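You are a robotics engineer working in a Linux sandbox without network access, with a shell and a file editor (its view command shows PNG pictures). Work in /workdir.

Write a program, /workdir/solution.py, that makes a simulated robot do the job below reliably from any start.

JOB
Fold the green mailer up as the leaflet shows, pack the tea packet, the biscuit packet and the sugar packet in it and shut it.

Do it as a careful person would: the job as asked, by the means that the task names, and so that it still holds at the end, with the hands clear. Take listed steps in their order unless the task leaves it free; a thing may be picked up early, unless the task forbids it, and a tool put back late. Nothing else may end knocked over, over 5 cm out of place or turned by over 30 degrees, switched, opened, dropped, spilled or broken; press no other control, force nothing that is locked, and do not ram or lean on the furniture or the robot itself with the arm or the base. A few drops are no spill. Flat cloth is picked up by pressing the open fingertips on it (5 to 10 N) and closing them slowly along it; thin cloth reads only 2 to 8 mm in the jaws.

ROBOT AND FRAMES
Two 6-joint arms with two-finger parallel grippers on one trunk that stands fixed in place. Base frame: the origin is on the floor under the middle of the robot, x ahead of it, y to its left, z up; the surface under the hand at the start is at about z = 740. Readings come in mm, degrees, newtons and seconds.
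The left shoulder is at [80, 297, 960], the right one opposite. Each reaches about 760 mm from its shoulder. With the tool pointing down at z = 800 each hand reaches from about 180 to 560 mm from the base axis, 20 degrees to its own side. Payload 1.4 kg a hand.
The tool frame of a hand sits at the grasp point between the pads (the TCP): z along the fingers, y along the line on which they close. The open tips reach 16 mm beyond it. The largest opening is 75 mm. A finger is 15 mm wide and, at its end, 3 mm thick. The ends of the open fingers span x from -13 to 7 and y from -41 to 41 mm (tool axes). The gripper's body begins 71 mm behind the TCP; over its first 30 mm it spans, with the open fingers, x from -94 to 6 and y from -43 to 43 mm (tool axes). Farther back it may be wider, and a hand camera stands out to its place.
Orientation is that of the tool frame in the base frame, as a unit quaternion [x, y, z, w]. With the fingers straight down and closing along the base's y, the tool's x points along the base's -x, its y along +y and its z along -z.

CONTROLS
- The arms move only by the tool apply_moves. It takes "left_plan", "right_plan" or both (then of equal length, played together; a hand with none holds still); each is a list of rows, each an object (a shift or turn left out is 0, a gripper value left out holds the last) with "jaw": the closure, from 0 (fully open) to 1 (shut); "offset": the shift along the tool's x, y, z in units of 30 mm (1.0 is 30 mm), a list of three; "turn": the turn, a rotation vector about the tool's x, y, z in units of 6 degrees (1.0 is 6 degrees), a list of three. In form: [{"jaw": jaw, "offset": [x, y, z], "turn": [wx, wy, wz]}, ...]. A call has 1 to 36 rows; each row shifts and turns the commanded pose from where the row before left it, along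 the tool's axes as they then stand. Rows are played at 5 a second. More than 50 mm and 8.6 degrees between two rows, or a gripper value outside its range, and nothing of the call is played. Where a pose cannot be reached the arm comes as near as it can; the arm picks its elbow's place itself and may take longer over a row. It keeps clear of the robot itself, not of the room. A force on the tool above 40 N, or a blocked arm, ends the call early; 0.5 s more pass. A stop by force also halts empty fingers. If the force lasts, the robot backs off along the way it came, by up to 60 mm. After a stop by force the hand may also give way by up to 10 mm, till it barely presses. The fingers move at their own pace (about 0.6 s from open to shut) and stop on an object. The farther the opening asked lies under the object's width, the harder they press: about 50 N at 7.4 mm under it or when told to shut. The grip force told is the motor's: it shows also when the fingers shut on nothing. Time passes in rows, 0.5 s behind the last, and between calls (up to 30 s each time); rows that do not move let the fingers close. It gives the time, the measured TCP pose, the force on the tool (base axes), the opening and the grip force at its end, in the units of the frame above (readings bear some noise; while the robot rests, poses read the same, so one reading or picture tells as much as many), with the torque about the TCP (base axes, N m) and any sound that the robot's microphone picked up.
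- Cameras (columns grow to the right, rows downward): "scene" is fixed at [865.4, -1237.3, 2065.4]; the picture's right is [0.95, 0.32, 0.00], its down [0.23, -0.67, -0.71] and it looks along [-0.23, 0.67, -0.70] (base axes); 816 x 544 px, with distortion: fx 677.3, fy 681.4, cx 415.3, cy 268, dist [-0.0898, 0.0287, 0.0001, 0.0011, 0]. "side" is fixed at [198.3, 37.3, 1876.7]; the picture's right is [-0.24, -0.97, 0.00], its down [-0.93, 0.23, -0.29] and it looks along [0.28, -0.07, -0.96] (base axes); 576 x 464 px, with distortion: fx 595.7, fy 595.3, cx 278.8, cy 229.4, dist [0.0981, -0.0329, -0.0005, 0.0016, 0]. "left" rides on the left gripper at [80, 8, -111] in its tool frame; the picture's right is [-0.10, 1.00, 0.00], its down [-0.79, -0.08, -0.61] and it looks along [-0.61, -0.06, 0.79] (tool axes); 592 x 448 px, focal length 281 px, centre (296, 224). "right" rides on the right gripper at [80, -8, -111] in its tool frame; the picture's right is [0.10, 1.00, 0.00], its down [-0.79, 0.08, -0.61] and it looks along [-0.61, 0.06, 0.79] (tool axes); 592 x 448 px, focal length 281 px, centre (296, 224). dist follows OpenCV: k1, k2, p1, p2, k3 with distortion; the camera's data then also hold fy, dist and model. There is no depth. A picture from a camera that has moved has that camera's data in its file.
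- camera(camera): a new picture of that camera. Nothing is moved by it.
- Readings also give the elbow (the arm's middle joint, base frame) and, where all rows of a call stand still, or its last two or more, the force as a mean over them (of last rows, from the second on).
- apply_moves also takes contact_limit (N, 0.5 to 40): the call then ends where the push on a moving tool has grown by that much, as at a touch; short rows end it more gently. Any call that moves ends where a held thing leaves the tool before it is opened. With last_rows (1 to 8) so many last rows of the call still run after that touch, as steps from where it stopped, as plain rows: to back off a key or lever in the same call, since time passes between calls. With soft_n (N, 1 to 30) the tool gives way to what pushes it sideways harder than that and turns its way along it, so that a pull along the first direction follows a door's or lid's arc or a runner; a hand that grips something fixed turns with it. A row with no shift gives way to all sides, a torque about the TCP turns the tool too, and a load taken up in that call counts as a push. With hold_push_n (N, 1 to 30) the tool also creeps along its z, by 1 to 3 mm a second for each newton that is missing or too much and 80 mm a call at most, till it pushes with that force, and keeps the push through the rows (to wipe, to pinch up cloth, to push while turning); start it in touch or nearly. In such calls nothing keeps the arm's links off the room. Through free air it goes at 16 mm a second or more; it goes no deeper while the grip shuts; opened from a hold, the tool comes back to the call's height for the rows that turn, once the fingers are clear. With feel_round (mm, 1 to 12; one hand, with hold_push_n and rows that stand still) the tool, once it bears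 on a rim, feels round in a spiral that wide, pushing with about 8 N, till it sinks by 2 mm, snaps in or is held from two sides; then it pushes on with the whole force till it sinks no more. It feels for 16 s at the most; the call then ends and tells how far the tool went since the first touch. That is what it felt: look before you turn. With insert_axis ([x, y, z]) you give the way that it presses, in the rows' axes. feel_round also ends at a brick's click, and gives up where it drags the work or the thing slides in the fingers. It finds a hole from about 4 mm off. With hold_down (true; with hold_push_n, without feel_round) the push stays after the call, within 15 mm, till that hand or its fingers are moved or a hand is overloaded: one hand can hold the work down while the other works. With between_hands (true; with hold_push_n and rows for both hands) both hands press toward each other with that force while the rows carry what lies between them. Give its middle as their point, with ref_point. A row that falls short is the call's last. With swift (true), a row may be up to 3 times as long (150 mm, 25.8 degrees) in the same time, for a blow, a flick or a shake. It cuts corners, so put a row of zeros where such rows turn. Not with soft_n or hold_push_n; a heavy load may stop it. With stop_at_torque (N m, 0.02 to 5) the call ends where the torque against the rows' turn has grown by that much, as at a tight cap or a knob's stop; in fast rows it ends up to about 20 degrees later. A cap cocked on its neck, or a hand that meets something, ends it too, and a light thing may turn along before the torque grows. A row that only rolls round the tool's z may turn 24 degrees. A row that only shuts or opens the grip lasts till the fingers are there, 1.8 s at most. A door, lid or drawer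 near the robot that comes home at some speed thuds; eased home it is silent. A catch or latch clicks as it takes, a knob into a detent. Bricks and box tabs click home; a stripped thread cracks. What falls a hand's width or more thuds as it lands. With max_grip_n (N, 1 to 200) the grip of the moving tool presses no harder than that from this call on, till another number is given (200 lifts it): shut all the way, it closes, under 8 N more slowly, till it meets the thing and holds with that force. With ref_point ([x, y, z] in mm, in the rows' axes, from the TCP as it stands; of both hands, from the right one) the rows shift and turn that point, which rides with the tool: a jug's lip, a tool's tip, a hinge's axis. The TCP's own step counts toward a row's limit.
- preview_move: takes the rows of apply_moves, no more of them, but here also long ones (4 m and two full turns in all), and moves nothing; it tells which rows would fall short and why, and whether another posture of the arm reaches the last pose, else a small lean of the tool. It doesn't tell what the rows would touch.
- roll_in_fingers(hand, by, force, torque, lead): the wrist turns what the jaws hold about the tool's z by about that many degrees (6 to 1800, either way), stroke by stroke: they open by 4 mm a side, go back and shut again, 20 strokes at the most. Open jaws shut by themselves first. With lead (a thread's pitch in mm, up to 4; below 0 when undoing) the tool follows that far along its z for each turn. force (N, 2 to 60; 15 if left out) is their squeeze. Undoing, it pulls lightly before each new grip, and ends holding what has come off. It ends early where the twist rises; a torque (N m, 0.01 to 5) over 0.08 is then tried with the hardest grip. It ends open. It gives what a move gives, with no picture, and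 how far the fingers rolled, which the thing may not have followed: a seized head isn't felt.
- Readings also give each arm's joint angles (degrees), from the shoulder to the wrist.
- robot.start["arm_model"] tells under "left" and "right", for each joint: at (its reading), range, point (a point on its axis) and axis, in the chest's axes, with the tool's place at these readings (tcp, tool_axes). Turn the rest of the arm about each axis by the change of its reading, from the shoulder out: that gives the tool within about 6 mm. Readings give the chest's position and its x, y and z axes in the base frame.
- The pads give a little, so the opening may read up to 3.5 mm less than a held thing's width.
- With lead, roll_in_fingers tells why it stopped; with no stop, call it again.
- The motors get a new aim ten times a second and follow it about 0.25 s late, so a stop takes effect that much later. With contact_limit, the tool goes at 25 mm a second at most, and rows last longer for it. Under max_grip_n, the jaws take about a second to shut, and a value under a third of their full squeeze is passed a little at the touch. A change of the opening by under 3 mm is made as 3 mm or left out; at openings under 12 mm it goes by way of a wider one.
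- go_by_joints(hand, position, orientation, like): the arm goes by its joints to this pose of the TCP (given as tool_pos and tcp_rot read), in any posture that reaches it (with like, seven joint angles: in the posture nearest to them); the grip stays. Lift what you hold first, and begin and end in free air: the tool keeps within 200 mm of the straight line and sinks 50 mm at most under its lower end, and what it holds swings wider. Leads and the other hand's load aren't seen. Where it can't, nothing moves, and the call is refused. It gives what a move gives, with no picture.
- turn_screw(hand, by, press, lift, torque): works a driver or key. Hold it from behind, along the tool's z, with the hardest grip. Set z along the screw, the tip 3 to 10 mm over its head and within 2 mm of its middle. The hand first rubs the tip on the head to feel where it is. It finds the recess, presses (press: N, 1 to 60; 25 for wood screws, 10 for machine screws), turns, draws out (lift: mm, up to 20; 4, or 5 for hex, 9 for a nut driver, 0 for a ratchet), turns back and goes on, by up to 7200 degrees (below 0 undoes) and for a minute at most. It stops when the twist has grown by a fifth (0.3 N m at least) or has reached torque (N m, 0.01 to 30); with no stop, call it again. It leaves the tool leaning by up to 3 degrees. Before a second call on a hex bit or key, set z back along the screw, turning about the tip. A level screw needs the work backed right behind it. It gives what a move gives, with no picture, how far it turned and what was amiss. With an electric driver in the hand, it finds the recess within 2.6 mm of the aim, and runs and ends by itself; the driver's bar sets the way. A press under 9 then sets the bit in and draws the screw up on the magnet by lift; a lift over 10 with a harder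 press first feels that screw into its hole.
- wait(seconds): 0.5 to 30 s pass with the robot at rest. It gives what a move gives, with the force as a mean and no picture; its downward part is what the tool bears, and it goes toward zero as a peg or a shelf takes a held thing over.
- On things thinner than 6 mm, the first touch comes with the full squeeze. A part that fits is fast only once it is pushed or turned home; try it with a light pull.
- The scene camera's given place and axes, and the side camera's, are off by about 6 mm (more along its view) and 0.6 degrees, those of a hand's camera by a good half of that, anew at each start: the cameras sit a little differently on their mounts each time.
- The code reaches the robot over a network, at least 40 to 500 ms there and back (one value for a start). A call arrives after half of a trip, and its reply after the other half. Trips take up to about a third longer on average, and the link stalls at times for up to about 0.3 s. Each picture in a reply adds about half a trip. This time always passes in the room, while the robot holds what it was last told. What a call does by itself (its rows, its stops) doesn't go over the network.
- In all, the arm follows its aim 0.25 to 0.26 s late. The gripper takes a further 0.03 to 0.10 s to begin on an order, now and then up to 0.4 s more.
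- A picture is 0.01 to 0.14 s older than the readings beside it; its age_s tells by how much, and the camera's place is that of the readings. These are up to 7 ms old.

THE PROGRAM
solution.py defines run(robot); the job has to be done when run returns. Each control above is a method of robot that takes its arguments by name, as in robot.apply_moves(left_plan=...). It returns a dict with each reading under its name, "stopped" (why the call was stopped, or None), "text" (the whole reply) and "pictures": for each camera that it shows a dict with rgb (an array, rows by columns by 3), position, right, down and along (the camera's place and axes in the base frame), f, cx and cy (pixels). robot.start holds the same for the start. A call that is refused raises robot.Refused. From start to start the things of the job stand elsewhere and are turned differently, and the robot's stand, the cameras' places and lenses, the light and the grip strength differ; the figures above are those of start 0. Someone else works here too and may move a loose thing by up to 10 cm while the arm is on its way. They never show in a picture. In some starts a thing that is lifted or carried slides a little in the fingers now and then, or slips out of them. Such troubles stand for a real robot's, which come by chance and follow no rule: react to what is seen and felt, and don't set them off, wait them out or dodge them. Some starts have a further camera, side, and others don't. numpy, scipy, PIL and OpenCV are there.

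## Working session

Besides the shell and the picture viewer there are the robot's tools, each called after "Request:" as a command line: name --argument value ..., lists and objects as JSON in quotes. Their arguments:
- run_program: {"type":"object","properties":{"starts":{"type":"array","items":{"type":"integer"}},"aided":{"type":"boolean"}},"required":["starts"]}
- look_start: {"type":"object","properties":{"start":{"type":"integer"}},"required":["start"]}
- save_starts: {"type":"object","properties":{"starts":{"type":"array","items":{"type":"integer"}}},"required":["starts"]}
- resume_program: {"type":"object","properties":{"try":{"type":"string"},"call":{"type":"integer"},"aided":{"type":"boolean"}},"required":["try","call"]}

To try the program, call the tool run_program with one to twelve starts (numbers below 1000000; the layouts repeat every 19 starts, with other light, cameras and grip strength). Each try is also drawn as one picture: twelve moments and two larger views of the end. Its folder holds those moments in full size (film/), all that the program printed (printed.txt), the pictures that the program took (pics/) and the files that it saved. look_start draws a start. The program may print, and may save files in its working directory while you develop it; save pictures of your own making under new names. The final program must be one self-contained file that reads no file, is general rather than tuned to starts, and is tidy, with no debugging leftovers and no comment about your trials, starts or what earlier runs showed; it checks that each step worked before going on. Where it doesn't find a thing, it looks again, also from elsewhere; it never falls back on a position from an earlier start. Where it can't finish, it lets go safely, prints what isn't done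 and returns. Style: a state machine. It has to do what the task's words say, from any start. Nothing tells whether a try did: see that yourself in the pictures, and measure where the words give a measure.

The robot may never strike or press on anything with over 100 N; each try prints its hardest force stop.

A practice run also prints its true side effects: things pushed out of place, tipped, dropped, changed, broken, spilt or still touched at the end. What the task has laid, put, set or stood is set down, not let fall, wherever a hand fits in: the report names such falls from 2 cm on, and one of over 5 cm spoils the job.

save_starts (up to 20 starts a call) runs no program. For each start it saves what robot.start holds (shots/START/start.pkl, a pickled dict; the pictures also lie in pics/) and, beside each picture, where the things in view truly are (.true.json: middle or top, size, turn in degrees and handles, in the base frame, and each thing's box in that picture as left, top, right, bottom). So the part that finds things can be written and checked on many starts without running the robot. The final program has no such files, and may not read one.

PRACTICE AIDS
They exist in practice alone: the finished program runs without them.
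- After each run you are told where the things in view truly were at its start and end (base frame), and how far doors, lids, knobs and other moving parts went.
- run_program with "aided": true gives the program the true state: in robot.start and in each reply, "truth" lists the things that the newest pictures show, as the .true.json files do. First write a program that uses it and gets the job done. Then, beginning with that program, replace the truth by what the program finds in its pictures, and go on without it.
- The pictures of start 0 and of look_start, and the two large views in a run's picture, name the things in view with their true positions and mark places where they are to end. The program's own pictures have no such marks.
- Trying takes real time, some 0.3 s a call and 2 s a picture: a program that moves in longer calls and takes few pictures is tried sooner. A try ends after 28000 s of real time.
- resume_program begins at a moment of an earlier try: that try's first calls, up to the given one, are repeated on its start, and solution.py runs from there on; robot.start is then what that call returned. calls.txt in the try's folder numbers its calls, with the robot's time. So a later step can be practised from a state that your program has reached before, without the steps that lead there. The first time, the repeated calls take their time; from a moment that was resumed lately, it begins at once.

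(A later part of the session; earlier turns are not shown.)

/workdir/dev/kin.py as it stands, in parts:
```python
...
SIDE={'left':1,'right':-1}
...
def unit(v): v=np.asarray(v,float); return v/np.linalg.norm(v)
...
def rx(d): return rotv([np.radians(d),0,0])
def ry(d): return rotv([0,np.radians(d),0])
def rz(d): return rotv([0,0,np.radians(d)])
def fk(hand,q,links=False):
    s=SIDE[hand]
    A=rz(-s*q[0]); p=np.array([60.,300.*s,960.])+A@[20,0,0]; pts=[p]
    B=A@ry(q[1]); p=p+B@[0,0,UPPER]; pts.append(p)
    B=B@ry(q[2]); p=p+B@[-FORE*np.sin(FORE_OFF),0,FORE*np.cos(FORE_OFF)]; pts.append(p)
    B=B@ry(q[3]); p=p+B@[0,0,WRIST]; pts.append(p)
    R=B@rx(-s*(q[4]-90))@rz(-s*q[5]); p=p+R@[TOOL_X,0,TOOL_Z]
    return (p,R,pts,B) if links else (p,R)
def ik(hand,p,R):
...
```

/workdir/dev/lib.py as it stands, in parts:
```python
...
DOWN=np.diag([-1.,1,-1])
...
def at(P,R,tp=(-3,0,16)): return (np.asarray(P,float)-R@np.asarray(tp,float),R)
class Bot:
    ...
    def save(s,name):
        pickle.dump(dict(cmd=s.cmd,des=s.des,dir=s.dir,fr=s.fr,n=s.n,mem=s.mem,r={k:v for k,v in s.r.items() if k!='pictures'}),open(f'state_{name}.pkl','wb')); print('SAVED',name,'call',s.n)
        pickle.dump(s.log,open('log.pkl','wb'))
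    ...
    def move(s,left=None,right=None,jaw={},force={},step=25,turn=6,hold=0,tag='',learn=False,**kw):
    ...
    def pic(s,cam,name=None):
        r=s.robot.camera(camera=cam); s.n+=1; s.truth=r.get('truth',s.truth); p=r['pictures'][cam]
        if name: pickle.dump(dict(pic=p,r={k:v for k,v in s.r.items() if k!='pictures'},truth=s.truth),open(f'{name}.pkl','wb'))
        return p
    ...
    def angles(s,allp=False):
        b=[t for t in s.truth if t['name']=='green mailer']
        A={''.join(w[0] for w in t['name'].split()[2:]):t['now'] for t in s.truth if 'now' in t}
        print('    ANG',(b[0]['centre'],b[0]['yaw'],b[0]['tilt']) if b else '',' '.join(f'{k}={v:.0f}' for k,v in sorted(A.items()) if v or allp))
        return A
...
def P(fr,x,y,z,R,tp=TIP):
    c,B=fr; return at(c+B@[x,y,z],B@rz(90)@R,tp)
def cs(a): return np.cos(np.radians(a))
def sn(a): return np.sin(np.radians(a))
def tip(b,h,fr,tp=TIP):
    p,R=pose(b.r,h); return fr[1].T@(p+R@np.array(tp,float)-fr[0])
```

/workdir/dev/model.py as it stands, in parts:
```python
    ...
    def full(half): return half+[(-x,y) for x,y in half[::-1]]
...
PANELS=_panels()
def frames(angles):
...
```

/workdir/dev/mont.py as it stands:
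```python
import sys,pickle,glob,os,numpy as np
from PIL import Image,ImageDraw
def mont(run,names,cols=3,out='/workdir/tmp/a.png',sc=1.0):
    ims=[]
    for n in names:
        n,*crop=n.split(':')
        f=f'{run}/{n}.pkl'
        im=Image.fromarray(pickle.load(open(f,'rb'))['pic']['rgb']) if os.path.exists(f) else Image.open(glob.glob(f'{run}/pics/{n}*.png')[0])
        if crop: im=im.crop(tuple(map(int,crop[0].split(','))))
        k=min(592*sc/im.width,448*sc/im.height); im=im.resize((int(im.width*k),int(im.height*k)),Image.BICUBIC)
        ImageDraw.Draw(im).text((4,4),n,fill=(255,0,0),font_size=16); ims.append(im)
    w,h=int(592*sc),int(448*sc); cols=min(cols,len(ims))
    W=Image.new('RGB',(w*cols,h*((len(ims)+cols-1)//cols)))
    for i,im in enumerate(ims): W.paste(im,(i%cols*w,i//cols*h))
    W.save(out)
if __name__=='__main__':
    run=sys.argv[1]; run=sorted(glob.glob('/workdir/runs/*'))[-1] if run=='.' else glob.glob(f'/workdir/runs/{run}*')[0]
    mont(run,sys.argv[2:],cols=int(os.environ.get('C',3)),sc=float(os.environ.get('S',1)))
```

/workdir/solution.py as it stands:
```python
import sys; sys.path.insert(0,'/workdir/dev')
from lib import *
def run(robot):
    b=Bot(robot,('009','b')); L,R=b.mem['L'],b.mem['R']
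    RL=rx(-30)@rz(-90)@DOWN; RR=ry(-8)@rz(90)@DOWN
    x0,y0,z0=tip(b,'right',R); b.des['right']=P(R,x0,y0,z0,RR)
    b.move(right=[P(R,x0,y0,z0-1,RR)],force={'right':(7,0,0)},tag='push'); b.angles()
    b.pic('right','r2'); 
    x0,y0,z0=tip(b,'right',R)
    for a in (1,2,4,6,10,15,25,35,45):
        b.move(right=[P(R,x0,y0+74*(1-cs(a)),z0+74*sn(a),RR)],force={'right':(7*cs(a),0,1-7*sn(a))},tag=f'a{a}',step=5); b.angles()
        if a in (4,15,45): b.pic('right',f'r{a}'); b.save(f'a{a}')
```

```bash
cd /workdir; cat runs/005_start12/solution.py runs/004_start12/solution.py runs/008_start12/solution.py runs/009_start12/solution.py; cat runs/010_start12/printed.txt | cut -c1-160; python3 dev/mont.py 005 r2 r10 r30
```

```text
import sys; sys.path.insert(0,'/workdir/dev')
from lib import *
def run(robot):
    b=Bot(robot,('004','b')); c,B=b.box(); W=lambda x,y,z:c+B@[x,y,z]
    RL=rx(-20)@DOWN; RR=rx(12)@DOWN; LOWF=(-3,-37.5,16)
    for x in (234,229,224):
        b.move(right=[at(W(x,0,-1),RR,LOWF)],tag=f'x{x}',step=5)
    b.pic('right','r2'); b.angles(); b.save('b')
    for a in (1,3,6,10,15,20,30,45,60):
        b.move(right=[at(W(93+131*np.cos(np.radians(a)),0,131*np.sin(np.radians(a))),RR,LOWF)],tag=f'a{a}',step=5); b.angles()
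        if a in (10,30): b.pic('right',f'r{a}'); b.save(f'a{a}')
    b.pic('right','r3'); b.pic('scene','s3'); b.save('c')
import sys; sys.path.insert(0,'/workdir/dev')
from lib import *
def run(robot):
    b=Bot(robot); c,B=b.box(); W=lambda x,y,z:c+B@[x,y,z]
    RL=rx(-20)@DOWN; RR=rx(12)@DOWN; LOWF=(-3,-37.5,16)
    b.move(left=[at(W(-20,0,100),RL)],right=[at(W(256,0,100),RR,LOWF)],jaw={'left':1,'right':0},tag='above',hold=2,learn=True)
    b.move(left=[at(W(-20,0,20),RL)],right=[at(W(256,0,20),RR,LOWF)],tag='near',hold=2,learn=True)
    b.pic('left','l0');b.pic('right','r0')
    b.move(left=[at(W(-20,0,3),RL)],force={'left':(0,0,-8)},tag=f'hold',step=10)
    for z in (10,5,2,0,-2): b.move(right=[at(W(256,0,z),RR,LOWF)],tag=f'z{z}',step=10)
    b.pic('right','r1'); b.save('a')
    for x in (252,248,245,242,239):
        b.move(right=[at(W(x,0,-1),RR,LOWF)],tag=f'x{x}',step=5)
    b.pic('right','r2'); b.angles(); b.save('b')
    for a in (1,3,6,10,15,20,30):
        b.move(right=[at(W(93+146*np.cos(np.radians(a)),0,146*np.sin(np.radians(a))),RR,LOWF)],tag=f'a{a}',step=5); b.angles()
    b.pic('right','r3'); b.pic('scene','s3'); b.save('c')
import sys; sys.path.insert(0,'/workdir/dev')
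from lib import *
def run(robot):
    b=Bot(robot); T=b.box()
    RL=rx(-30)@rz(-90)@DOWN; RR=ry(-8)@rz(90)@DOWN
    b.move(left=[P(T,-45,15,90,RL)],right=[P(T,25,-140,90,RR)],jaw={'left':0,'right':1},tag='above',hold=2,learn=True)
    L=frame(b,'left',T,'l0'); R=frame(b,'right',T,'r0'); b.mem.update(L=L,R=R)
    b.move(left=[P(L,-45,15,20,RL)],right=[P(R,25,-137,20,RR)],tag='near',hold=2,learn=True)
    b.move(left=[P(L,-45,15,0,RL)],tag=f'land',step=10)
    b.move(left=[P(L,-45,15,0,RL)],force={'left':(0,0,-8)},tag=f'hold',step=10)
    for z in (5,2,0,-2): b.move(right=[P(R,25,-137,z,RR)],tag=f'z{z}',step=10)
    b.pic('right','r1'); b.pic('left','l1'); b.save('a')
    for y in (-132,-127,-122,-117):
        b.move(right=[P(R,25,y,-1,RR)],tag=f'y{y}',step=5)
    b.pic('right','r2'); b.angles(); b.save('b')
    for a in (5,15,30,45,60,75,90):
        b.move(right=[P(R,25,-59-58*cs(k),58*sn(k),RR) for k in (a-5,a)],tag=f'a{a}',step=5); b.angles()
        if a in (45,90): b.pic('right',f'r{a}'); b.save(f'a{a}')
    b.move(right=[P(R,25,-59,120,RR)]); b.angles(); b.wait(3); b.angles()
    b.pic('right','r3'); b.pic('scene','s3'); b.save('c')
import sys; sys.path.insert(0,'/workdir/dev')
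from lib import *
def run(robot):
    b=Bot(robot,('008','a')); L,R=b.mem['L'],b.mem['R']
    RL=rx(-30)@rz(-90)@DOWN; RR=ry(-8)@rz(90)@DOWN
    for z in (-5,-8,-11): b.move(right=[P(R,25,-137,z,RR)],tag=f'z{z}',step=10); print(tip(b,'right',R))
    z0=tip(b,'right',R)[2]
    b.move(right=[P(R,25,-137,z0-1,RR)],tag='ease')
    for y in (-132,-127,-122,-117):
        b.move(right=[P(R,25,y,z0-1,RR)],tag=f'y{y}',step=5); print(tip(b,'right',R))
    b.pic('right','r2'); b.angles(); b.save('b')
    for a in (5,15,30,45,60,75,90):
        b.move(right=[P(R,25+k/2,-59-58*cs(k),z0+58*sn(k),rx(k/4)@RR) for k in (a-5,a)],tag=f'a{a}',step=5); b.angles()
        if a in (45,90): b.pic('right',f'r{a}'); b.save(f'a{a}')
    b.move(right=[P(R,70,-59,120,rx(22)@RR)]); b.angles(); b.wait(3); b.angles()
    b.pic('right','r3'); b.pic('scene','s3'); b.save('c')
22 push r e[1.6 0.3 2.7] dq[ 1.   2.2 -0.4  4.1 -5.1  0.4] F[-2.   4.2 -0.3] w0.0 
    ANG ([409.0, 49.0, 741.0], -90.0, 0) 
24 a1 r e[ 0.5 -0.4 -0.6] dq[ 1.2  2.5  0.4  3.1 -5.1  0.6] F[-2.6  3.  -2.4] w0.0 
    ANG ([409.0, 49.0, 741.0], -90.0, 0) fw=0
25 a2 r e[ 0.5 -0.6 -0.6] dq[ 1.2  2.4  0.6  1.4 -5.1  0.6] F[-2.7  1.7 -2.7] w0.0 
    ANG ([410.0, 49.0, 741.0], -90.0, 0) fw=2
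26 a4 r e[ 0.8 -0.5 -0.3] dq[ 1.1  2.3  1.7  1.4 -4.9  0.7] F[-3.9 -0.1 -3.2] w0.0 
    ANG ([410.0, 49.0, 741.0], -90.0, 0) fw=4
SAVED a4 call 27
28 a6 r e[ 0.9 -0.3 -1.4] dq[ 1.1  2.5  1.6  1.4 -4.9  0.7] F[-3.8  0.2 -3.1] w0.0 
    ANG ([410.0, 49.0, 741.0], -90.0, 0) fw=5
29 a10 r e[ 4.4 -0.9 -1.6] dq[ 1.1  2.5  1.5  1.1 -3.7  0.8] F[-0.7  0.  -2.8] w0.0 
    ANG ([410.0, 49.0, 741.0], -90.0, 0) fw=0
30 a15 r e[23.3 -0.8  3.9] dq[ 0.5  2.   1.  -0.2  0.6  0.6] F[ 0.6  0.2 -1.8] w0.0 
    ANG ([410.0, 49.0, 741.0], -90.0, 0) fw=0
SAVED a15 call 31
32 a25 r e[24.  -1.2  0.9] dq[ 0.3  1.7  1.4 -1.4  0.8  0.6] F[-0.3 -0.5 -2.2] w0.0 
    ANG ([410.0, 49.0, 741.0], -90.0, 0) fw=0
33 a35 r e[16.7 -3.3 -2.9] dq[ 0.6  1.8  1.1 -0.5  0.5  0.6] F[-0.4  0.  -2.4] w0.0 
    ANG ([410.0, 49.0, 741.0], -90.0, 0) fw=0
34 a45 r e[ 10.3  -2.8 -12. ] dq[ 1.2  1.7  2.7 -2.8  1.3  1.4] F[-0.4  1.5 -1.3] w0.0 right hand out of reach, approached as far as the arm can: row 1 (row 1: 
    ANG ([410.0, 49.0, 741.0], -90.0, 0) fw=0
SAVED a45 call 35
```

View /workdir/tmp/a.png

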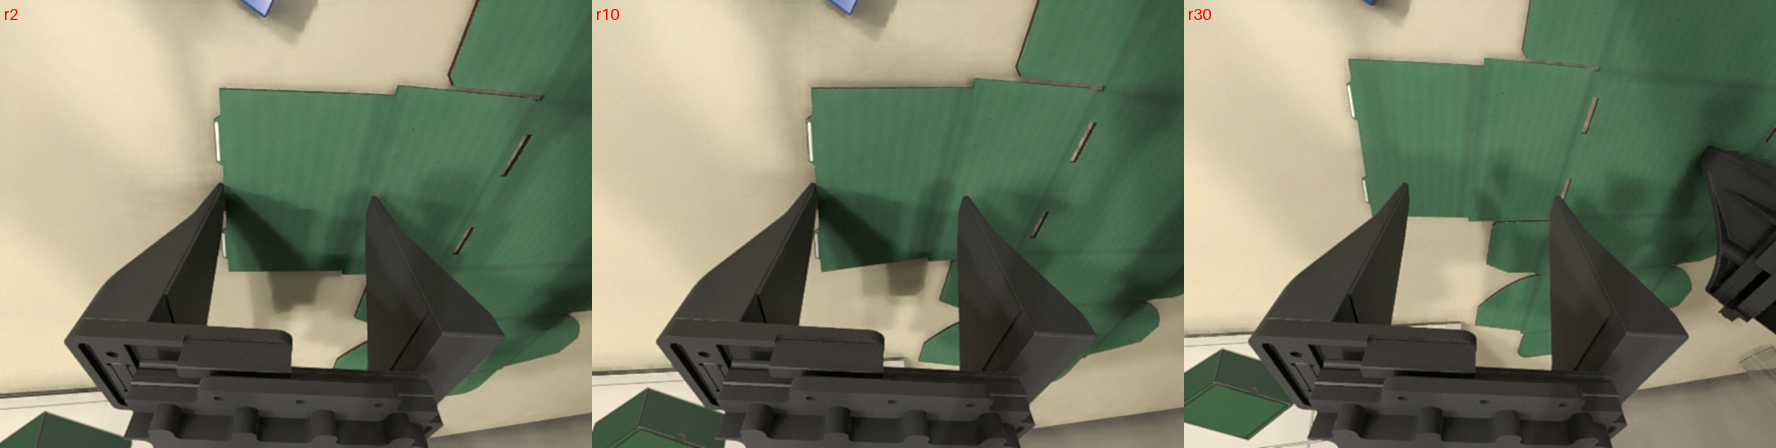

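```bash
cd /workdir; cat > solution.py <<'E'
import sys; sys.path.insert(0,'/workdir/dev')
from lib import *
def run(robot):
    b=Bot(robot,('005','a10')); c,B=np.array([408,50,740.]),rz(-90); W=lambda x,y,z:c+B@[x,y,z]
    LOWF=(-3,-37.5,16)
    x,z=93+131*cs(10),131*sn(10)
    for t in (25,40,55,65):
        b.move(right=[at(W(x,0,z),rx(t)@DOWN,LOWF)],tag=f't{t}',step=5); b.angles()
    b.pic('right','r1')
    for d in (10,25):
        b.move(right=[at(W(x-d,0,z),rx(65)@DOWN,LOWF)],tag=f'd{d}',step=5); b.angles()
    b.pic('right','r2'); b.pic('scene','s2'); b.save('a')
E
```

```text
(no output)
```

Request:
resume_program --try "005_start12" --call 26 --aided true

```text
start 12: the program ran to its end; ended at 35 s after 9 calls; force stops 0; side effects: tp box is still touched; picture: runs/011_start12/film.png
truly, at the start (base frame, mm): green mailer middle [408.0, 50.0, 741.0], turned -90.0 degrees; tea packet middle [303.0, 476.0, 748.0], turned 45.0 degrees; green mailer inside top [412.0, 50.0, 743.0], turned -90.0 degrees; biscuit packet middle [433.0, 354.0, 748.0], turned -27.0 degrees; sugar packet middle [297.0, -202.0, 748.0], turned -116.0 degrees; green mailer right front ear middle [314.0, -67.0, 741.0], turned to -0.0 degrees (shut 90.0, open 0.0); green mailer front wall middle [313.0, 49.0, 741.0], turned to -0.0 degrees (shut 90.0, open 0.0); green mailer right outer wall middle [408.0, -80.0, 741.0], turned to -0.0 degrees (shut 90.0, open 0.0); green mailer left inner wall middle [407.0, 259.0, 741.0], turned to 0.0 degrees (shut 90.0, open 0.0); green mailer right wall top middle [408.0, -120.0, 741.0], turned to 0.0 degrees (shut 90.0, open 0.0); green mailer left wall top middle [407.0, 220.0, 741.0], turned to 0.0 degrees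 (shut 90.0, open 0.0); green mailer left front ear middle [313.0, 166.0, 741.0], turned to -0.0 degrees (shut 90.0, open 0.0); green mailer right inner wall middle [408.0, -159.0, 741.0], turned to 0.0 degrees (shut 90.0, open 0.0); green mailer left outer wall middle [407.0, 180.0, 741.0], turned to -0.0 degrees (shut 90.0, open 0.0); green mailer right back ear middle [502.0, -66.0, 741.0], turned to 0.0 degrees (shut 90.0, open 0.0); green mailer back wall middle [503.0, 50.0, 741.0], turned to -0.0 degrees (shut 90.0, open 0.0)
truly, at the end (base frame, mm): green mailer middle [408.0, 50.0, 741.0], turned -90.0 degrees; tea packet middle [303.0, 476.0, 748.0], turned 45.0 degrees; green mailer inside top [412.0, 50.0, 743.0], turned -90.0 degrees; biscuit packet middle [433.0, 354.0, 748.0], turned -27.0 degrees; sugar packet middle [297.0, -202.0, 748.0], turned -116.0 degrees; green mailer right inner wall middle [408.0, -159.0, 743.0], turned to 0.8 degrees (shut 90.0, open 0.0); green mailer right wall top middle [408.0, -120.0, 742.0], turned to 0.7 degrees (shut 90.0, open 0.0); green mailer right outer wall middle [408.0, -80.0, 742.0], turned to 0.0 degrees (shut 90.0, open 0.0); green mailer front wall middle [313.0, 49.0, 741.0], turned to 0.0 degrees (shut 90.0, open 0.0); green mailer left outer wall middle [407.0, 180.0, 741.0], turned to 0.0 degrees (shut 90.0, open 0.0); green mailer back wall middle [503.0, 50.0, 741.0], turned to 0.0 degrees (shut 90.0, open 0.0); green mailer left front ear middle [313.0, 166.0, 742.0], turned to 0.0 degrees (shut 90.0, open 0.0); green mailer left back ear middle [502.0, 166.0, 742.0], turned to 0.0 degrees (shut 90.0, open 0.0); green mailer right front ear middle [314.0, -67.0, 742.0], turned to 0.0 degrees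 (shut 90.0, open 0.0); green mailer right back ear middle [502.0, -66.0, 742.0], turned to 0.0 degrees (shut 90.0, open 0.0); green mailer left wall top middle [407.0, 220.0, 742.0], turned to -0.0 degrees (shut 90.0, open 0.0)
truly, parts that move: green mailer right front ear turns from 90 (shut) to 0 (open) degrees: -0 at the start, -0 to -0 on the way, 0 at the end; green mailer front wall turns from 90 (shut) to 0 (open) degrees: -0 at the start, -0 to -0 on the way, 0 at the end; green mailer right outer wall turns from 90 (shut) to 0 (open) degrees: -0 at the start, -0 to 3.8 on the way, 0 at the end; green mailer left inner wall turns from 90 (shut) to 0 (open) degrees: 0 at the start, 0 to 0 on the way, 0 at the end; green mailer right wall top turns from 90 (shut) to 0 (open) degrees: 0 at the start, 0 to 3.7 on the way, 0.7 at the end; green mailer left wall top turns from 90 (shut) to 0 (open) degrees: 0 at the start, 0 to 0 on the way, -0 at the end; green mailer left front ear turns from 90 (shut) to 0 (open) degrees: -0 at the start, -0 to -0 on the way, 0 at the end; green mailer right inner wall turns from 90 (shut) to 0 (open) degrees: 0 at the start, 0 to 3.4 on the way, 0.8 at the end
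27 t25 r e[  0.9 -15.9  -7.1] dq[-0.4  1.9 -0.4  1.3  5.   0.5] F[ 4.  -1.6 -1.1] w75.1 
    ANG ([408.0, 50.0, 741.0], -90.0, 0) riw=3 row=2 rwt=4
28 t40 r e[  0.4 -16.2  -8.5] dq[-0.3 -1.3 -0.6  1.8  5.8  0.7] F[ 0.8 -3.2  2. ] w75.1 
    ANG ([408.0, 50.0, 741.0], -90.0, 0) riw=3 row=2 rwt=4
29 t55 r e[-2.  -2.6 -4.4] dq[ 0.4 -1.3  1.  -0.6  2.8  1. ] F[-3.4  1.1  1.3] w75.1 
    ANG ([408.0, 50.0, 741.0], -90.0, 0) riw=1 rwt=1
30 t65 r e[-0.9 -2.6 -5.3] dq[ 0.2 -1.2  1.1 -1.3  2.6  1.4] F[-2.4  1.6  1.9] w75.1 
    ANG ([408.0, 50.0, 741.0], -90.0, 0) riw=1 rwt=1
32 d10 r e[-1.9 -0.7 -3.3] dq[-0.3  1.8 -0.4  0.7  1.7 -0.8] F[ 3.2 -2.  -1.1] w75.1 
    ANG ([408.0, 50.0, 741.0], -90.0, 0) riw=1 rwt=1
33 d25 r e[-1.7 -1.5 -2.1] dq[-0.5  1.8 -0.6  1.3  1.3 -1.2] F[ 3.5 -1.9 -2.3] w75.1 
    ANG ([408.0, 50.0, 741.0], -90.0, 0) riw=1 rwt=1
SAVED a call 35
```

```bash
cd /workdir; cat > solution.py <<'E'
import sys; sys.path.insert(0,'/workdir/dev')
from lib import *
def run(robot):
    b=Bot(robot,('008','a')); L,R=b.mem['L'],b.mem['R']
    RL=rx(-30)@rz(-90)@DOWN; RR=ry(-15)@rz(90)@DOWN; F=(1,37.5,16)
    b.move(left=[P(L,-45,15,0,RL)],force={'left':(0,0,-14)},tag='hold')
    b.move(right=[P(R,25,-137,20,ry(-8)@rz(90)@DOWN)]); b.move(right=[P(R,25,-138,20,RR,F)],jaw={'right':0},hold=3)
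    for z in (0,-6,-12): b.move(right=[P(R,25,-138,z,RR,F)],tag=f'z{z}',step=10); print(tip(b,'right',R,F))
    z0=tip(b,'right',R,F)[2]
    b.move(right=[P(R,25,-138,z0-1,RR,F)],tag='ease')
    b.move(right=[P(R,25,-122,z0-1,RR,F)],step=3); print(tip(b,'right',R,F))
    x0,y0,z0=tip(b,'right',R,F); b.des['right']=P(R,x0,y0,z0,RR,F); N=12
    b.move(right=[P(R,x0,y0,z0-1,RR,F)],force={'right':(N,0,0)},tag='push'); b.angles()
    b.pic('right','r2'); b.save('b')
    x0,y0,z0=tip(b,'right',R,F)
    for a in (3,6,10,15,22,30,40,50):
        b.move(right=[P(R,x0,y0+72*(1-cs(a)),z0+72*sn(a),RR,F)],force={'right':(N*cs(a),0,1-N*sn(a))},tag=f'a{a}',step=5); A=b.angles()
        if a in (15,50): b.pic('right',f'r{a}'); b.save(f'a{a}')
E
```

```text
(no output)
```

Request:
resume_program --try "008_start12" --call 12 --aided true

```text
start 12: the program ran to its end; ended at 36 s after 20 calls; force stops 0; side effects: tp box is still touched; tp box front is still touched; picture: runs/012_start12/film.png
truly, at the start (base frame, mm): green mailer middle [408.0, 50.0, 741.0], turned -90.0 degrees; tea packet middle [303.0, 476.0, 748.0], turned 45.0 degrees; green mailer inside top [412.0, 50.0, 743.0], turned -90.0 degrees; biscuit packet middle [433.0, 354.0, 748.0], turned -27.0 degrees; sugar packet middle [297.0, -202.0, 748.0], turned -116.0 degrees; green mailer right front ear middle [314.0, -67.0, 741.0], turned to -0.0 degrees (shut 90.0, open 0.0); green mailer front wall middle [313.0, 49.0, 741.0], turned to -0.0 degrees (shut 90.0, open 0.0); green mailer right outer wall middle [408.0, -80.0, 741.0], turned to -0.0 degrees (shut 90.0, open 0.0); green mailer left inner wall middle [407.0, 259.0, 741.0], turned to 0.0 degrees (shut 90.0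, open 0.0); green mailer right wall top middle [408.0, -120.0, 741.0], turned to 0.0 degrees (shut 90.0, open 0.0); green mailer left wall top middle [407.0, 220.0, 741.0], turned to 0.0 degrees (shut 90.0, open 0.0); green mailer left front ear middle [313.0, 166.0, 741.0], turned to -0.0 degrees (shut 90.0, open 0.0); green mailer right inner wall middle [408.0, -159.0, 741.0], turned to 0.0 degrees (shut 90.0, open 0.0); green mailer left outer wall middle [407.0, 180.0, 741.0], turned to -0.0 degrees (shut 90.0, open 0.0); green mailer right back ear middle [502.0, -66.0, 741.0], turned to 0.0 degrees (shut 90.0, open 0.0); green mailer back wall middle [503.0, 50.0, 741.0], turned to -0.0 degrees (shut 90.0, open 0.0)
truly, at the end (base frame, mm): green mailer middle [411.0, 48.0, 741.0], turned -89.0 degrees; tea packet middle [303.0, 476.0, 748.0], turned 45.0 degrees; green mailer inside top [415.0, 48.0, 743.0], turned -89.0 degrees; biscuit packet middle [433.0, 354.0, 748.0], turned -27.0 degrees; sugar packet middle [297.0, -202.0, 748.0], turned -116.0 degrees; green mailer front wall middle [315.0, 47.0, 742.0], turned to 0.2 degrees (shut 90.0, open 0.0); green mailer left outer wall middle [409.0, 178.0, 741.0], turned to 0.0 degrees (shut 90.0, open 0.0); green mailer right front ear middle [318.0, -70.0, 742.0], turned to -0.0 degrees (shut 90.0, open 0.0); green mailer back wall middle [506.0, 50.0, 741.0], turned to 0.0 degrees (shut 90.0, open 0.0); green mailer left back ear middle [503.0, 166.0, 742.0], turned to 0.0 degrees (shut 90.0, open 0.0); green mailer left front ear middle [315.0, 163.0, 742.0], turned to 0.0 degrees (shut 90.0, open 0.0); green mailer right outer wall middle [412.0, -82.0, 742.0], turned to 0.0 degrees (shut 90.0,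 open 0.0); green mailer left inner wall middle [408.0, 257.0, 742.0], turned to -0.0 degrees (shut 90.0, open 0.0); green mailer right wall top middle [413.0, -122.0, 742.0], turned to -0.0 degrees (shut 90.0, open 0.0); green mailer lid middle [600.0, 51.0, 742.0], turned to -0.0 degrees (shut 90.0, open 0.0); green mailer right back ear middle [506.0, -67.0, 742.0], turned to 0.0 degrees (shut 90.0, open 0.0)
truly, parts that move: green mailer right front ear turns from 90 (shut) to 0 (open) degrees: -0 at the start, -0 to -0 on the way, -0 at the end; green mailer front wall turns from 90 (shut) to 0 (open) degrees: -0 at the start, -0 to 0.2 on the way, 0.2 at the end; green mailer right outer wall turns from 90 (shut) to 0 (open) degrees: -0 at the start, -0 to -0 on the way, 0 at the end; green mailer left inner wall turns from 90 (shut) to 0 (open) degrees: 0 at the start, 0 to 0 on the way, -0 at the end; green mailer right wall top turns from 90 (shut) to 0 (open) degrees: 0 at the start, 0 to 0 on the way, -0 at the end; green mailer left wall top turns from 90 (shut) to 0 (open) degrees: 0 at the start, 0 to 0 on the way, -0 at the end; green mailer left front ear turns from 90 (shut) to 0 (open) degrees: -0 at the start, -0 to -0 on the way, 0 at the end; green mailer right inner wall turns from 90 (shut) to 0 (open) degrees: 0 at the start, 0 to 0 on the way, 0 at the end
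.2 -0.6  1.  -0.9  0.6] F[-0.3 -0.5  1. ] w75.1 
[  25.1 -139.5    0.9]
17 z-6 r e[-0.4  0.1  2.9] dq[ 0.3 -1.6 -0.5  1.1  0.6 -0.6] F[0.6 0.6 2.9] w75.1 
[  24.8 -138.5   -3. ]
18 z-12 r e[-2.   1.1  8.9] dq[-0.  -2.4 -0.7  2.  -1.  -0.6] F[-0.5 -0.7  6.8] w74.8 
[  23.8 -140.2   -3.1]
19 ease r e[ 0.1 -0.1  1.5] dq[ 0.3 -1.3 -0.5  0.9 -1.   0.7] F[-0.8 -0.9  5.3] w75.1 
20  r e[-4.  -0.3  1.2] dq[ 0.6 -1.5  1.1 -0.4  0.4  0.9] F[-2.6 -3.2  1.2] w75.1 
[  25.5 -126.1   -2.6]
21 push r e[ 3.1 -0.9  2.2] dq[ 2.   2.5  0.6  5.6 -7.3  1.6] F[-4.7  0.5 -1.3] w75.1 right hand out of reach, approached as far as the arm can: row 2 (row 2: the arm would meet the other arm; sho
    ANG ([409.0, 49.0, 741.0], -90.0, 0) 
SAVED b call 22
23 a3 r e[ 0.1 -0.1 -3.9] dq[ 3.2  3.3  2.4  3.  -7.3  3.4] F[-5.   1.3 -1.3] w75.1 right hand out of reach, approached as far as the arm can: row 1 (row 1: the arm would meet the other arm; sho
    ANG ([409.0, 49.0, 741.0], -90.0, 0) fw=0
24 a6 r e[-0.3 -0.1 -8. ] dq[ 3.2  3.5  2.5  2.4 -7.1  3.3] F[-4.  -0.8 -0.1] w75.1 right hand out of reach, approached as far as the arm can: row 2 (row 2: the arm would meet the other arm; sho
    ANG ([409.0, 49.0, 741.0], -90.0, 0) fw=0
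25 a10 r e[ -1.1  -0.1 -13.2] dq[ 3.3  3.8  2.7  1.5 -6.9  2. ] F[-5.5  0.1 -0.4] w75.1 
    ANG ([410.0, 49.0, 741.0], -90.0, 0) fw=0
26 a15 r e[ -2.7  -0.4 -19.7] dq[ 3.3  4.1  3.   0.4 -6.5  3.4] F[-6.5 -0.9  0.9] w75.1 
    ANG ([410.0, 49.0, 741.0], -90.0, 0) fw=0
SAVED a15 call 27
28 a22 r e[ -5.6  -0.3 -28.1] dq[ 3.5  4.4  3.6 -1.2 -6.1  3.5] F[-6.1 -0.9 -1.1] w75.1 right hand out of reach, approached as far as the arm can: row 3 (row 3: the arm would meet the other arm; sho
    ANG ([410.0, 49.0, 741.0], -89.0, 0) 
29 a30 r e[ -9.8  -0.3 -36.9] dq[ 3.8  4.5  4.4 -3.  -5.5  3.3] F[-6.3 -1.4 -0.2] w75.1 right hand out of reach, approached as far as the arm can: row 4 (row 4: the arm would meet the other arm; sho
    ANG ([410.0, 48.0, 741.0], -89.0, 0) fw=0
30 a40 r e[-17.5  -0.3 -47. ] dq[ 4.3  4.3  5.8 -5.1 -2.9  3.5] F[-4.5 -1.3 -1. ] w75.1 right hand out of reach, approached as far as the arm can: row 3 (row 3: the arm would meet the other arm; sho
    ANG ([410.0, 48.0, 741.0], -89.0, 0) fw=0
31 a50 r e[-26.4  -3.5 -55.5] dq[ 4.8  4.   6.9 -6.2 -1.6  3.4] F[-5.4 -1.6  0. ] w74.8 right hand out of reach, approached as far as the arm can: row 6 (row 6: the arm would meet the other arm; sho
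    ANG ([411.0, 48.0, 741.0], -89.0, 0) fw=0
SAVED a50 call 32
```

```bash
cd /workdir; cat > dev/geo.py <<'E'
import numpy as np, cv2
from scipy.spatial import cKDTree, ConvexHull
from kin import *
from model import PANELS, frames, CARD
from PIL import Image, ImageDraw
# hand as convex pieces in tool frame
SEC=[(16,-4.5,6.5,2),(-11,-28,6.5,6.5),(-32,-48,6.5,14),(-52,-92,6.5,22),(-62,-92,6.5,22)]
def boxv(x,y,z): return np.array([[a,b,c] for a in x for b in y for c in z],float)
def cyl(c,ax,r,h0,h1):
    ax=np.array(ax,float); u=np.cross(ax,[.3,.5,.8]); u/=np.linalg.norm(u); v=np.cross(ax,u)
    return np.array([np.array(c)+ax*h+r*(u*np.cos(t)+v*np.sin(t)) for h in (h0,h1) for t in np.arange(12)*np.pi/6])
def pieces(hand,w):
    out=[]
    for s in (1,-1):
        for i,(a,b) in enumerate(zip(SEC,SEC[1:])):
            out.append((f'f{"+-"[s<0]}{i}',np.vstack([boxv((q[1],q[2]),(s*w/2,s*(w/2+q[3])),(q[0],)) for q in (a,b)])))
    out.append(('body',boxv((-94,6),(-45,45),(-60,-101))))
    out.append(('motor',cyl((-44,0,0),(0,0,1),30,-195,-101)))
    y=8*SIDE[hand]; A=ry(-37.6)
    out.append(('cam',boxv((-21,21),(-21,21),(-23,2))@A.T+[80,y,-111]))
    out.append(('stalk',boxv((-15,85),(y-10,y+10),(-140,-125))))
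    return out
_c={}
def cloud(hand,w,step=3.0):
    k=(hand,round(w),step)
    if k not in _c:
        P=[];N=[]
        for n,v in pieces(hand,w):
            st=step if n[0]=='f' else 2.5*step
            for t in ConvexHull(v).simplices:
                a,b,c=v[t]; m=int(max(np.linalg.norm(b-a),np.linalg.norm(c-a),np.linalg.norm(c-b))/st)+1
                p=np.array([a+(b-a)*i/m+(c-a)*j/m for i in range(m+1) for j in range(m+1-i)]); P.append(p); N+=[n]*len(p)
        P=np.vstack(P); _,i=np.unique(np.round(P/(step/2)),axis=0,return_index=True); _c[k]=(P[i],np.array(N)[i])
    return _c[k]
def arm_pieces(hand,pose):
    q,m=ik(hand,*pose); p,R,pts,B=fk(hand,q,True)
    return [('j5',cyl(pts[3],B[:,0],30,-35,65)),('j4',cyl(pts[2],B[:,1],32,-38,38)),('l4',cyl(pts[2],B[:,2],28,0,74)),('fore',cyl(pts[1],unit(pts[2]-pts[1]),28,0,252))]
def world(hand,pose,w,arm=True):
    P,N=cloud(hand,w); P=P@pose[1].T+pose[0]
    if arm:
        for n,v in arm_pieces(hand,pose):
            v=np.vstack([v[:12]+(v[12:]-v[:12])*u for u in np.linspace(0,1,12)]); P=np.vstack([P,v]); N=np.r_[N,[n]*len(v)]
    return P,N
def hands(pl,wl,pr,wr):
    A,NA=world('left',pl,wl); B,NB=world('right',pr,wr); d,i=cKDTree(A).query(B); k=d.argmin(); return round(d[k],1),str(NA[i[k]]),str(NB[k])
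def polydist(poly,p):
    poly=np.asarray(poly,float); e=np.roll(poly,-1,0)-poly; d=p[:,None]-poly[None]
    u=np.clip((d*e).sum(-1)/(e*e).sum(-1),0,1); dist=np.linalg.norm(d-u[...,None]*e,axis=-1).min(1)
    ins=((e[:,0]*d[...,1]-e[:,1]*d[...,0])>=0).all(1); return np.where(ins,-dist,dist)
def card(hand,pose,w,fr,angles,lim=8):
    P,N=world(hand,pose,w); Q=(P-fr[0])@fr[1]; out={}
    if Q[:,2].min()<lim: out['table']=(round(Q[:,2].min(),1),str(N[Q[:,2].argmin()]))
    for n,(R,t) in frames(angles).items():
        L=(Q-t)@R; dz=np.abs(L[:,2]-CARD/2)-CARD/2; m=dz<lim
        if not m.any(): continue
        dp=polydist(PANELS[n][3],L[m,:2]); d=np.where((dp<0)|(dz[m]<0),np.maximum(dp,dz[m]),np.hypot(dp,dz[m])); k=d.argmin()
        if d[k]<lim: out[n]=(round(d[k],1),str(N[m][k]))
    return out
def draw(fr,angles,hs,views=((200,25),(270,5),(180,89)),size=440,span=520,centre=(0,0,70)):
    polys=[]
    for n,(R,t) in frames(angles).items():
        v=np.c_[np.array(PANELS[n][3],float),np.full(len(PANELS[n][3]),1.5)]; polys.append(((v@R.T+t)@fr[1].T+fr[0],(70,170,100),True))
    for hand,pose,w in hs:
        for n,v in [(n,v@pose[1].T+pose[0]) for n,v in pieces(hand,w)]+arm_pieces(hand,pose):
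            for t in ConvexHull(v).simplices: polys.append((v[t],(200,120,110) if hand=='left' else (110,130,210),False))
    W=Image.new('RGB',(size*len(views),size),'white'); c=fr[0]+fr[1]@np.array(centre,float)
    for i,(az,el) in enumerate(views):
        e=rz(az)@ry(-el)@[1,0,0]; r=rz(az)@[0,1,0]; u=np.cross(e,r); Z=np.full((size,size),-1e9); I=np.full((size,size,3),245,np.uint8); yy,xx=np.mgrid[:size,:size]
        for v,col,edge in polys:
            s=np.stack([(v-c)@r,-(v-c)@u,(v-c)@e],1)*size/span+[size/2,size/2,0]; n=np.cross(s[1]-s[0],s[2]-s[0]); n/=np.linalg.norm(n)+1e-9
            x0,y0=np.clip(s[:,:2].min(0).astype(int)-1,0,size); x1,y1=np.clip(s[:,:2].max(0).astype(int)+2,0,size)
            if x1<=x0 or y1<=y0: continue
            m=np.zeros((y1-y0,x1-x0),np.uint8); pp=np.round(s[:,:2]-[x0,y0]).astype(np.int32); cv2.fillConvexPoly(m,pp,1)
            if edge: cv2.polylines(m,[pp],True,2)
            z=np.clip(s[0,2]-(n[0]*(xx[y0:y1,x0:x1]-s[0,0])+n[1]*(yy[y0:y1,x0:x1]-s[0,1]))/(n[2] if abs(n[2])>1e-3 else 1e-3),s[:,2].min(),s[:,2].max())
            k=(m>0)&(z>Z[y0:y1,x0:x1]); Z[y0:y1,x0:x1][k]=z[k]; I[y0:y1,x0:x1][k]=np.array(col)*(.55+.45*abs(n@unit([.4,-.5,.75]))); I[y0:y1,x0:x1][k&(m==2)]=20
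        W.paste(Image.fromarray(I),(size*i,0))
    return W
def stack(ims,out='/workdir/tmp/a.png',cols=1):
    w,h=ims[0].size; W=Image.new('RGB',(w*cols,h*((len(ims)+cols-1)//cols)))
    for i,im in enumerate(ims): W.paste(im,(i%cols*w,i//cols*h))
    W.save(out)
E
cat > tmp/t.py <<'E'
import sys; sys.path.insert(0,'/workdir/dev')
from lib import *; from geo import *
T=(np.array([408,50,740.]),rz(-90))
RL=rx(-30)@rz(-90)@DOWN; RR=ry(-15)@rz(90)@DOWN; F=(1,37.5,16)
pl=P(T,-45,15,3,RL); pr=P(T,25,-131,0,RR,F)
print(hands(pl,75,pr,75),card('right',pr,75,T,{}),card('left',pl,75,T,{}))
print(hands(pl,75,P(T,25,-131,0,ry(-8)@rz(90)@DOWN),0))
for nm,pl2 in dict(a=P(T,-20,30,3,rx(-45)@DOWN),b=P(T,0,40,3,rx(-45)@rz(-90)@DOWN),c=P(T,0,40,3,rz(-30)@rx(-45)@rz(-90)@DOWN),d=P(T,-20,40,3,rx(-40)@rz(-90)@DOWN)).items():
  print(nm,ik('left',*pl2),hands(pl2,75,pr,75),hands(pl2,75,P(T,25,-90,50,RR,F),75),card('left',pl2,75,T,{}))
stack([draw(T,{},[('left',pl,75),('right',pr,75)])])
E
python3 tmp/t.py
```

```text
(np.float64(10.4), 'f-3', 'f-2') {'table': (np.float64(-0.5), 'f+0'), 'front': (np.float64(0.0), 'f+0')} {'table': (np.float64(0.2), 'f-0'), 'base': (np.float64(-1.4), 'f-0'), 'back': (np.float64(3.9), 'f+0')}
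(np.float64(52.5), 'f-3', 'body')
a (array([13.4, 53.9, 92.7, 20.3, 46.5, 18.7]), np.float64(44.546603298544085)) (np.float64(21.7), 'cam', 'body') (np.float64(42.4), 'cam', 'body') {'table': (np.float64(-24.9), 'f+0'), 'base': (np.float64(-1.4), 'f+1'), 'back': (np.float64(-1.4), 'f+1'), 'outerL': (np.float64(-0.7), 'f+2'), 'bearL': (np.float64(-1.5), 'f+2')}
b (array([ 21.5,  45.3, 101.6,  13. ,  48.9, -60.9]), np.float64(46.860016902958066)) (np.float64(35.4), 'f-3', 'f-2') (np.float64(0.3), 'f-3', 'f-1') {'table': (np.float64(-0.9), 'f-0'), 'base': (np.float64(-1.4), 'f-0'), 'back': (np.float64(-1.4), 'f+0')}
c (array([  20.8,   61.3,   68.3,   59.5,   45.7, -102.9]), np.float64(15.101885999200746)) (np.float64(40.4), 'f-2', 'f-3') (np.float64(0.2), 'f-3', 'f-1') {'table': (np.float64(-0.9), 'f-0'), 'base': (np.float64(-1.4), 'f-0'), 'back': (np.float64(-1.4), 'f+0')}
d (array([ 20.8,  44.3, 100.8,  18.4,  53.1, -63.6]), np.float64(51.0601331669962)) (np.float64(35.4), 'f-3', 'f-2') (np.float64(0.2), 'f-3', 'f-1') {'table': (np.float64(-0.5), 'f-0'), 'base': (np.float64(-1.5), 'f-0'), 'back': (np.float64(-1.5), 'f+0')}
```

View /workdir/tmp/a.png

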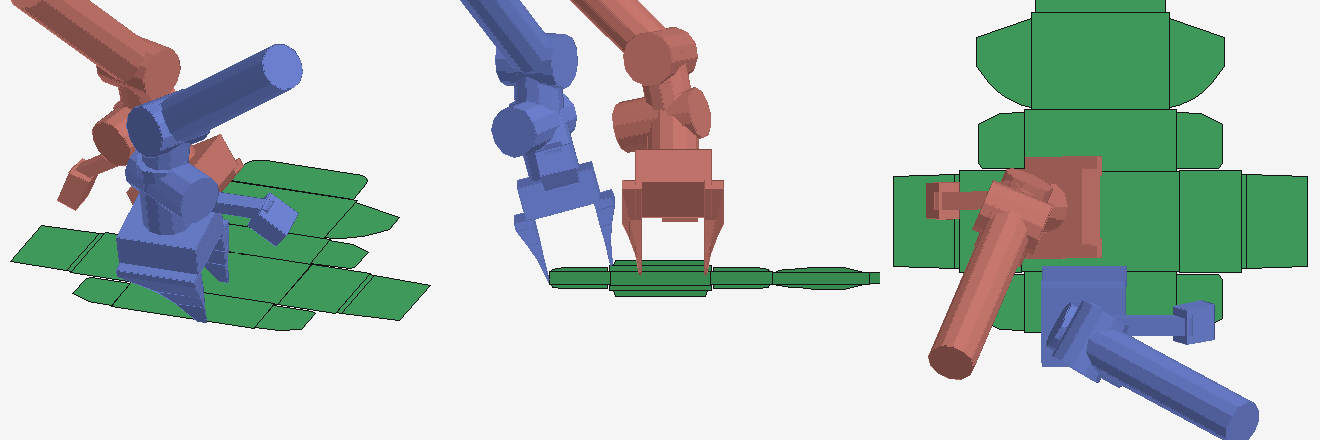

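```bash
cd /workdir; cat > solution.py <<'E'
import sys; sys.path.insert(0,'/workdir/dev')
from lib import *
def run(robot):
    b=Bot(robot,('008','a')); L,R=b.mem['L'],b.mem['R']
    RL=rx(-38)@rz(-90)@DOWN; RR=ry(-20)@rz(90)@DOWN; F=(1,11.25,16)
    b.move(left=[P(L,-45,15,20,RL),P(L,-5,50,20,RL),P(L,-5,50,0,RL)],right=[P(R,25,-137,20,ry(-8)@rz(90)@DOWN)])
    b.move(left=[P(L,-5,50,0,RL)],force={'left':(0,0,-14)},tag='hold')
    b.move(right=[P(R,25,-138,20,RR,F)],jaw={'right':.7},hold=3)
    for z in (0,-12): b.move(right=[P(R,25,-138,z,RR,F)],tag=f'z{z}',step=10); print(tip(b,'right',R,F))
    z0=tip(b,'right',R,F)[2]
    b.move(right=[P(R,25,-138,z0-1,RR,F)],tag='ease')
    b.move(right=[P(R,25,-122,z0-1,RR,F)],step=3); print(tip(b,'right',R,F))
    x0,y0,z0=tip(b,'right',R,F); b.des['right']=P(R,x0,y0,z0,RR,F); N=10
    b.move(right=[P(R,x0,y0,z0-1,RR,F)],force={'right':(N,0,0)},tag='push'); b.angles()
    b.pic('right','r2'); b.save('b')
    x0,y0,z0=tip(b,'right',R,F)
    for a in (3,6,10,15,22,30,40,50):
        b.move(right=[P(R,x0,y0+72*(1-cs(a)),z0+72*sn(a),RR,F)],force={'right':(N*cs(a),0,1-N*sn(a))},tag=f'a{a}',step=5); A=b.angles()
        if a in (15,50): b.pic('right',f'r{a}'); b.save(f'a{a}')
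E
```

```text
(no output)
```

Request:
resume_program --try "008_start12" --call 12 --aided true

```text
start 12: the program ran to its end; ended at 37 s after 19 calls; force stops 0; side effects: tp box is still touched; tp box back is still touched; picture: runs/013_start12/film.png
truly, at the start (base frame, mm): green mailer middle [408.0, 50.0, 741.0], turned -90.0 degrees; tea packet middle [303.0, 476.0, 748.0], turned 45.0 degrees; green mailer inside top [412.0, 50.0, 743.0], turned -90.0 degrees; biscuit packet middle [433.0, 354.0, 748.0], turned -27.0 degrees; sugar packet middle [297.0, -202.0, 748.0], turned -116.0 degrees; green mailer right front ear middle [314.0, -67.0, 741.0], turned to -0.0 degrees (shut 90.0, open 0.0); green mailer front wall middle [313.0, 49.0, 741.0], turned to -0.0 degrees (shut 90.0, open 0.0); green mailer right outer wall middle [408.0, -80.0, 741.0], turned to -0.0 degrees (shut 90.0, open 0.0); green mailer left inner wall middle [407.0, 259.0, 741.0], turned to 0.0 degrees (shut 90.0, open 0.0); green mailer right wall top middle [408.0, -120.0, 741.0], turned to 0.0 degrees (shut 90.0, open 0.0); green mailer left wall top middle [407.0, 220.0, 741.0], turned to 0.0 degrees (shut 90.0, open 0.0); green mailer left front ear middle [313.0, 166.0, 741.0], turned to -0.0 degrees (shut 90.0, open 0.0); green mailer right inner wall middle [408.0, -159.0, 741.0], turned to 0.0 degrees (shut 90.0, open 0.0); green mailer left outer wall middle [407.0, 180.0, 741.0], turned to -0.0 degrees (shut 90.0, open 0.0); green mailer right back ear middle [502.0, -66.0, 741.0], turned to 0.0 degrees (shut 90.0, open 0.0); green mailer back wall middle [503.0, 50.0, 741.0], turned to -0.0 degrees (shut 90.0, open 0.0)
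truly, at the end (base frame, mm): green mailer middle [420.0, 44.0, 741.0], turned -88.0 degrees; tea packet middle [303.0, 476.0, 748.0], turned 45.0 degrees; green mailer inside top [424.0, 44.0, 743.0], turned -88.0 degrees; biscuit packet middle [433.0, 354.0, 748.0], turned -27.0 degrees; sugar packet middle [297.0, -202.0, 748.0], turned -116.0 degrees; green mailer back wall middle [516.0, 47.0, 741.0], turned to 0.0 degrees (shut 90.0, open 0.0); green mailer front wall middle [325.0, 41.0, 742.0], turned to 0.1 degrees (shut 90.0, open 0.0); green mailer right front ear middle [329.0, -75.0, 742.0], turned to 0.0 degrees (shut 90.0, open 0.0); green mailer left back ear middle [511.0, 163.0, 742.0], turned to 0.2 degrees (shut 90.0, open 0.0); green mailer left outer wall middle [416.0, 174.0, 742.0], turned to 0.1 degrees (shut 90.0, open 0.0); green mailer right back ear middle [517.0, -70.0, 742.0], turned to 0.1 degrees (shut 90.0, open 0.0); green mailer lid middle [609.0, 49.0, 741.0], turned to 0.0 degrees (shut 90.0, open 0.0); green mailer right outer wall middle [424.0, -86.0, 741.0], turned to 0.0 degrees (shut 90.0, open 0.0); green mailer left front ear middle [323.0, 158.0, 742.0], turned to 0.0 degrees (shut 90.0, open 0.0); green mailer left wall top middle [415.0, 214.0, 742.0], turned to 0.0 degrees (shut 90.0, open 0.0); green mailer left lid wing middle [606.0, 158.0, 742.0], turned to 0.1 degrees (shut 90.0, open 0.0)
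truly, parts that move: green mailer right front ear turns from 90 (shut) to 0 (open) degrees: -0 at the start, -0 to -0 on the way, 0 at the end; green mailer front wall turns from 90 (shut) to 0 (open) degrees: -0 at the start, -0 to 4.5 on the way, 0.1 at the end; green mailer right outer wall turns from 90 (shut) to 0 (open) degrees: -0 at the start, -0 to -0 on the way, 0 at the end; green mailer left inner wall turns from 90 (shut) to 0 (open) degrees: 0 at the start, 0 to 0 on the way, -0 at the end; green mailer right wall top turns from 90 (shut) to 0 (open) degrees: 0 at the start, 0 to 0 on the way, 0 at the end; green mailer left wall top turns from 90 (shut) to 0 (open) degrees: 0 at the start, 0 to 0 on the way, 0 at the end; green mailer left front ear turns from 90 (shut) to 0 (open) degrees: -0 at the start, -0 to -0 on the way, 0 at the end; green mailer right inner wall turns from 90 (shut) to 0 (open) degrees: 0 at the start, 0 to 0 on the way, 0 at the end
13  l e[-1.4  2.6  6.1] dq[-0.3 -2.2 -0.5  2.  -0.1 -0.8] F[-2.7  1.7  5. ] w74.8 
13  r e[ 0.  -0.8 -1.4] dq[-0.3  1.8  1.1 -1.2 -0.9  0.7] F[ 0.3  0.1 -1.2] w0.0 
14 hold l e[-1.2  3.9  3.5] dq[-0.1 -6.1 -1.4 -0.2 -2.7 -0.6] F[-7.5  5.6 19.4] w74.5 
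15  r e[-0.8 -1.1 -2.2] dq[-0.4  2.  -0.8  1.  -1.2 -0.7] F[ 1.9  2.8 -2.2] w21.9 
16 z0 r e[-1.3 -2.3  0.8] dq[-0.4 -1.3 -0.4  1.3 -1.  -0.5] F[0.6 0.4 0.8] w21.9 
[  27.3 -139.3    0.8]
17 z-12 r e[-1.  -2.4  8.9] dq[-0.2 -2.4 -0.4  2.3 -0.4  0.7] F[-1.  -0.9  5.7] w21.9 
[  27.3 -139.    -3.1]
18 ease r e[ 1.1 -3.   1. ] dq[ 0.2 -1.4  1.1  1.1  1.2  0.4] F[-2.1 -3.8  2.3] w21.9 
19  r e[-4.3 -0.8  1.2] dq[ 0.7 -1.5  1.  -0.1  0.3  0.7] F[-3.8 -3.9  0.7] w22.1 
[  25.9 -126.3   -2.8]
20 push r e[ 7.2 -3.1  3.4] dq[ 1.3  2.1  0.1  4.2 -5.4  1. ] F[-3.   2.4 -1.8] w22.4 
    ANG ([414.0, 46.0, 741.0], -90.0, 0) fw=0 lbe=0 low=0 rbe=0
SAVED b call 21
22 a3 r e[ 6.9 -4.6  0.4] dq[ 1.9  2.6  1.8  2.5 -3.7  2.3] F[-5.9  0.8 -3.7] w22.4 
    ANG ([420.0, 44.0, 741.0], -89.0, 0) fw=3 lbe=0 llw=0 low=0 rbe=0
23 a6 r e[ 5.9 -4.6 -2. ] dq[ 1.3  2.7  0.5  2.  -3.6  0.8] F[-3.3  2.8 -3.4] w22.4 
    ANG ([420.0, 44.0, 741.0], -88.0, 0) fw=4 lbe=0 llw=0 low=0 rbe=0
24 a10 r e[14.5 -2.6  3.6] dq[ 0.7  2.   1.6  1.2 -2.3  0.6] F[-0.8  1.5 -1.7] w21.9 
    ANG ([420.0, 44.0, 741.0], -88.0, 0) fw=0 lbe=0 llw=0 low=0 rbe=0
25 a15 r e[30.9  1.   9.2] dq[ 0.4  1.8  0.7 -0.5 -0.1  1. ] F[-1.7  0.5 -2.3] w21.9 
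    ANG ([420.0, 44.0, 741.0], -88.0, 0) fw=0 lbe=0 llw=0 low=0 rbe=0
SAVED a15 call 26
27 a22 r e[32.6 -4.9  4.3] dq[ 0.   2.   1.  -1.2  0.8  0.7] F[-0.3  1.1 -3. ] w21.9 
    ANG ([420.0, 44.0, 741.0], -88.0, 0) fw=0 lbe=0 llw=0 low=0 rbe=0
28 a30 r e[27.5 -6.4  1.2] dq[ 0.1  1.7  1.  -0.9  0.7  0.7] F[ 1.1  0.3 -2. ] w21.9 
    ANG ([420.0, 44.0, 741.0], -88.0, 0) fw=0 lbe=0 llw=0 low=0 rbe=0
29 a40 r e[20.  -6.6 -5.2] dq[ 0.4  1.8  1.  -0.9  0.9  0.8] F[ 0.   0.3 -1.6] w21.9 
    ANG ([420.0, 44.0, 741.0], -88.0, 0) fw=0 lbe=0 llw=0 low=0 rbe=0
30 a50 r e[14.  -6.2 -8.4] dq[ 0.5  1.6  0.6 -0.8  0.9  1.1] F[-0.2 -0.1 -2.3] w21.9 
    ANG ([420.0, 44.0, 741.0], -88.0, 0) fw=0 lbe=0 llw=0 low=0 rbe=0
SAVED a50 call 31
```

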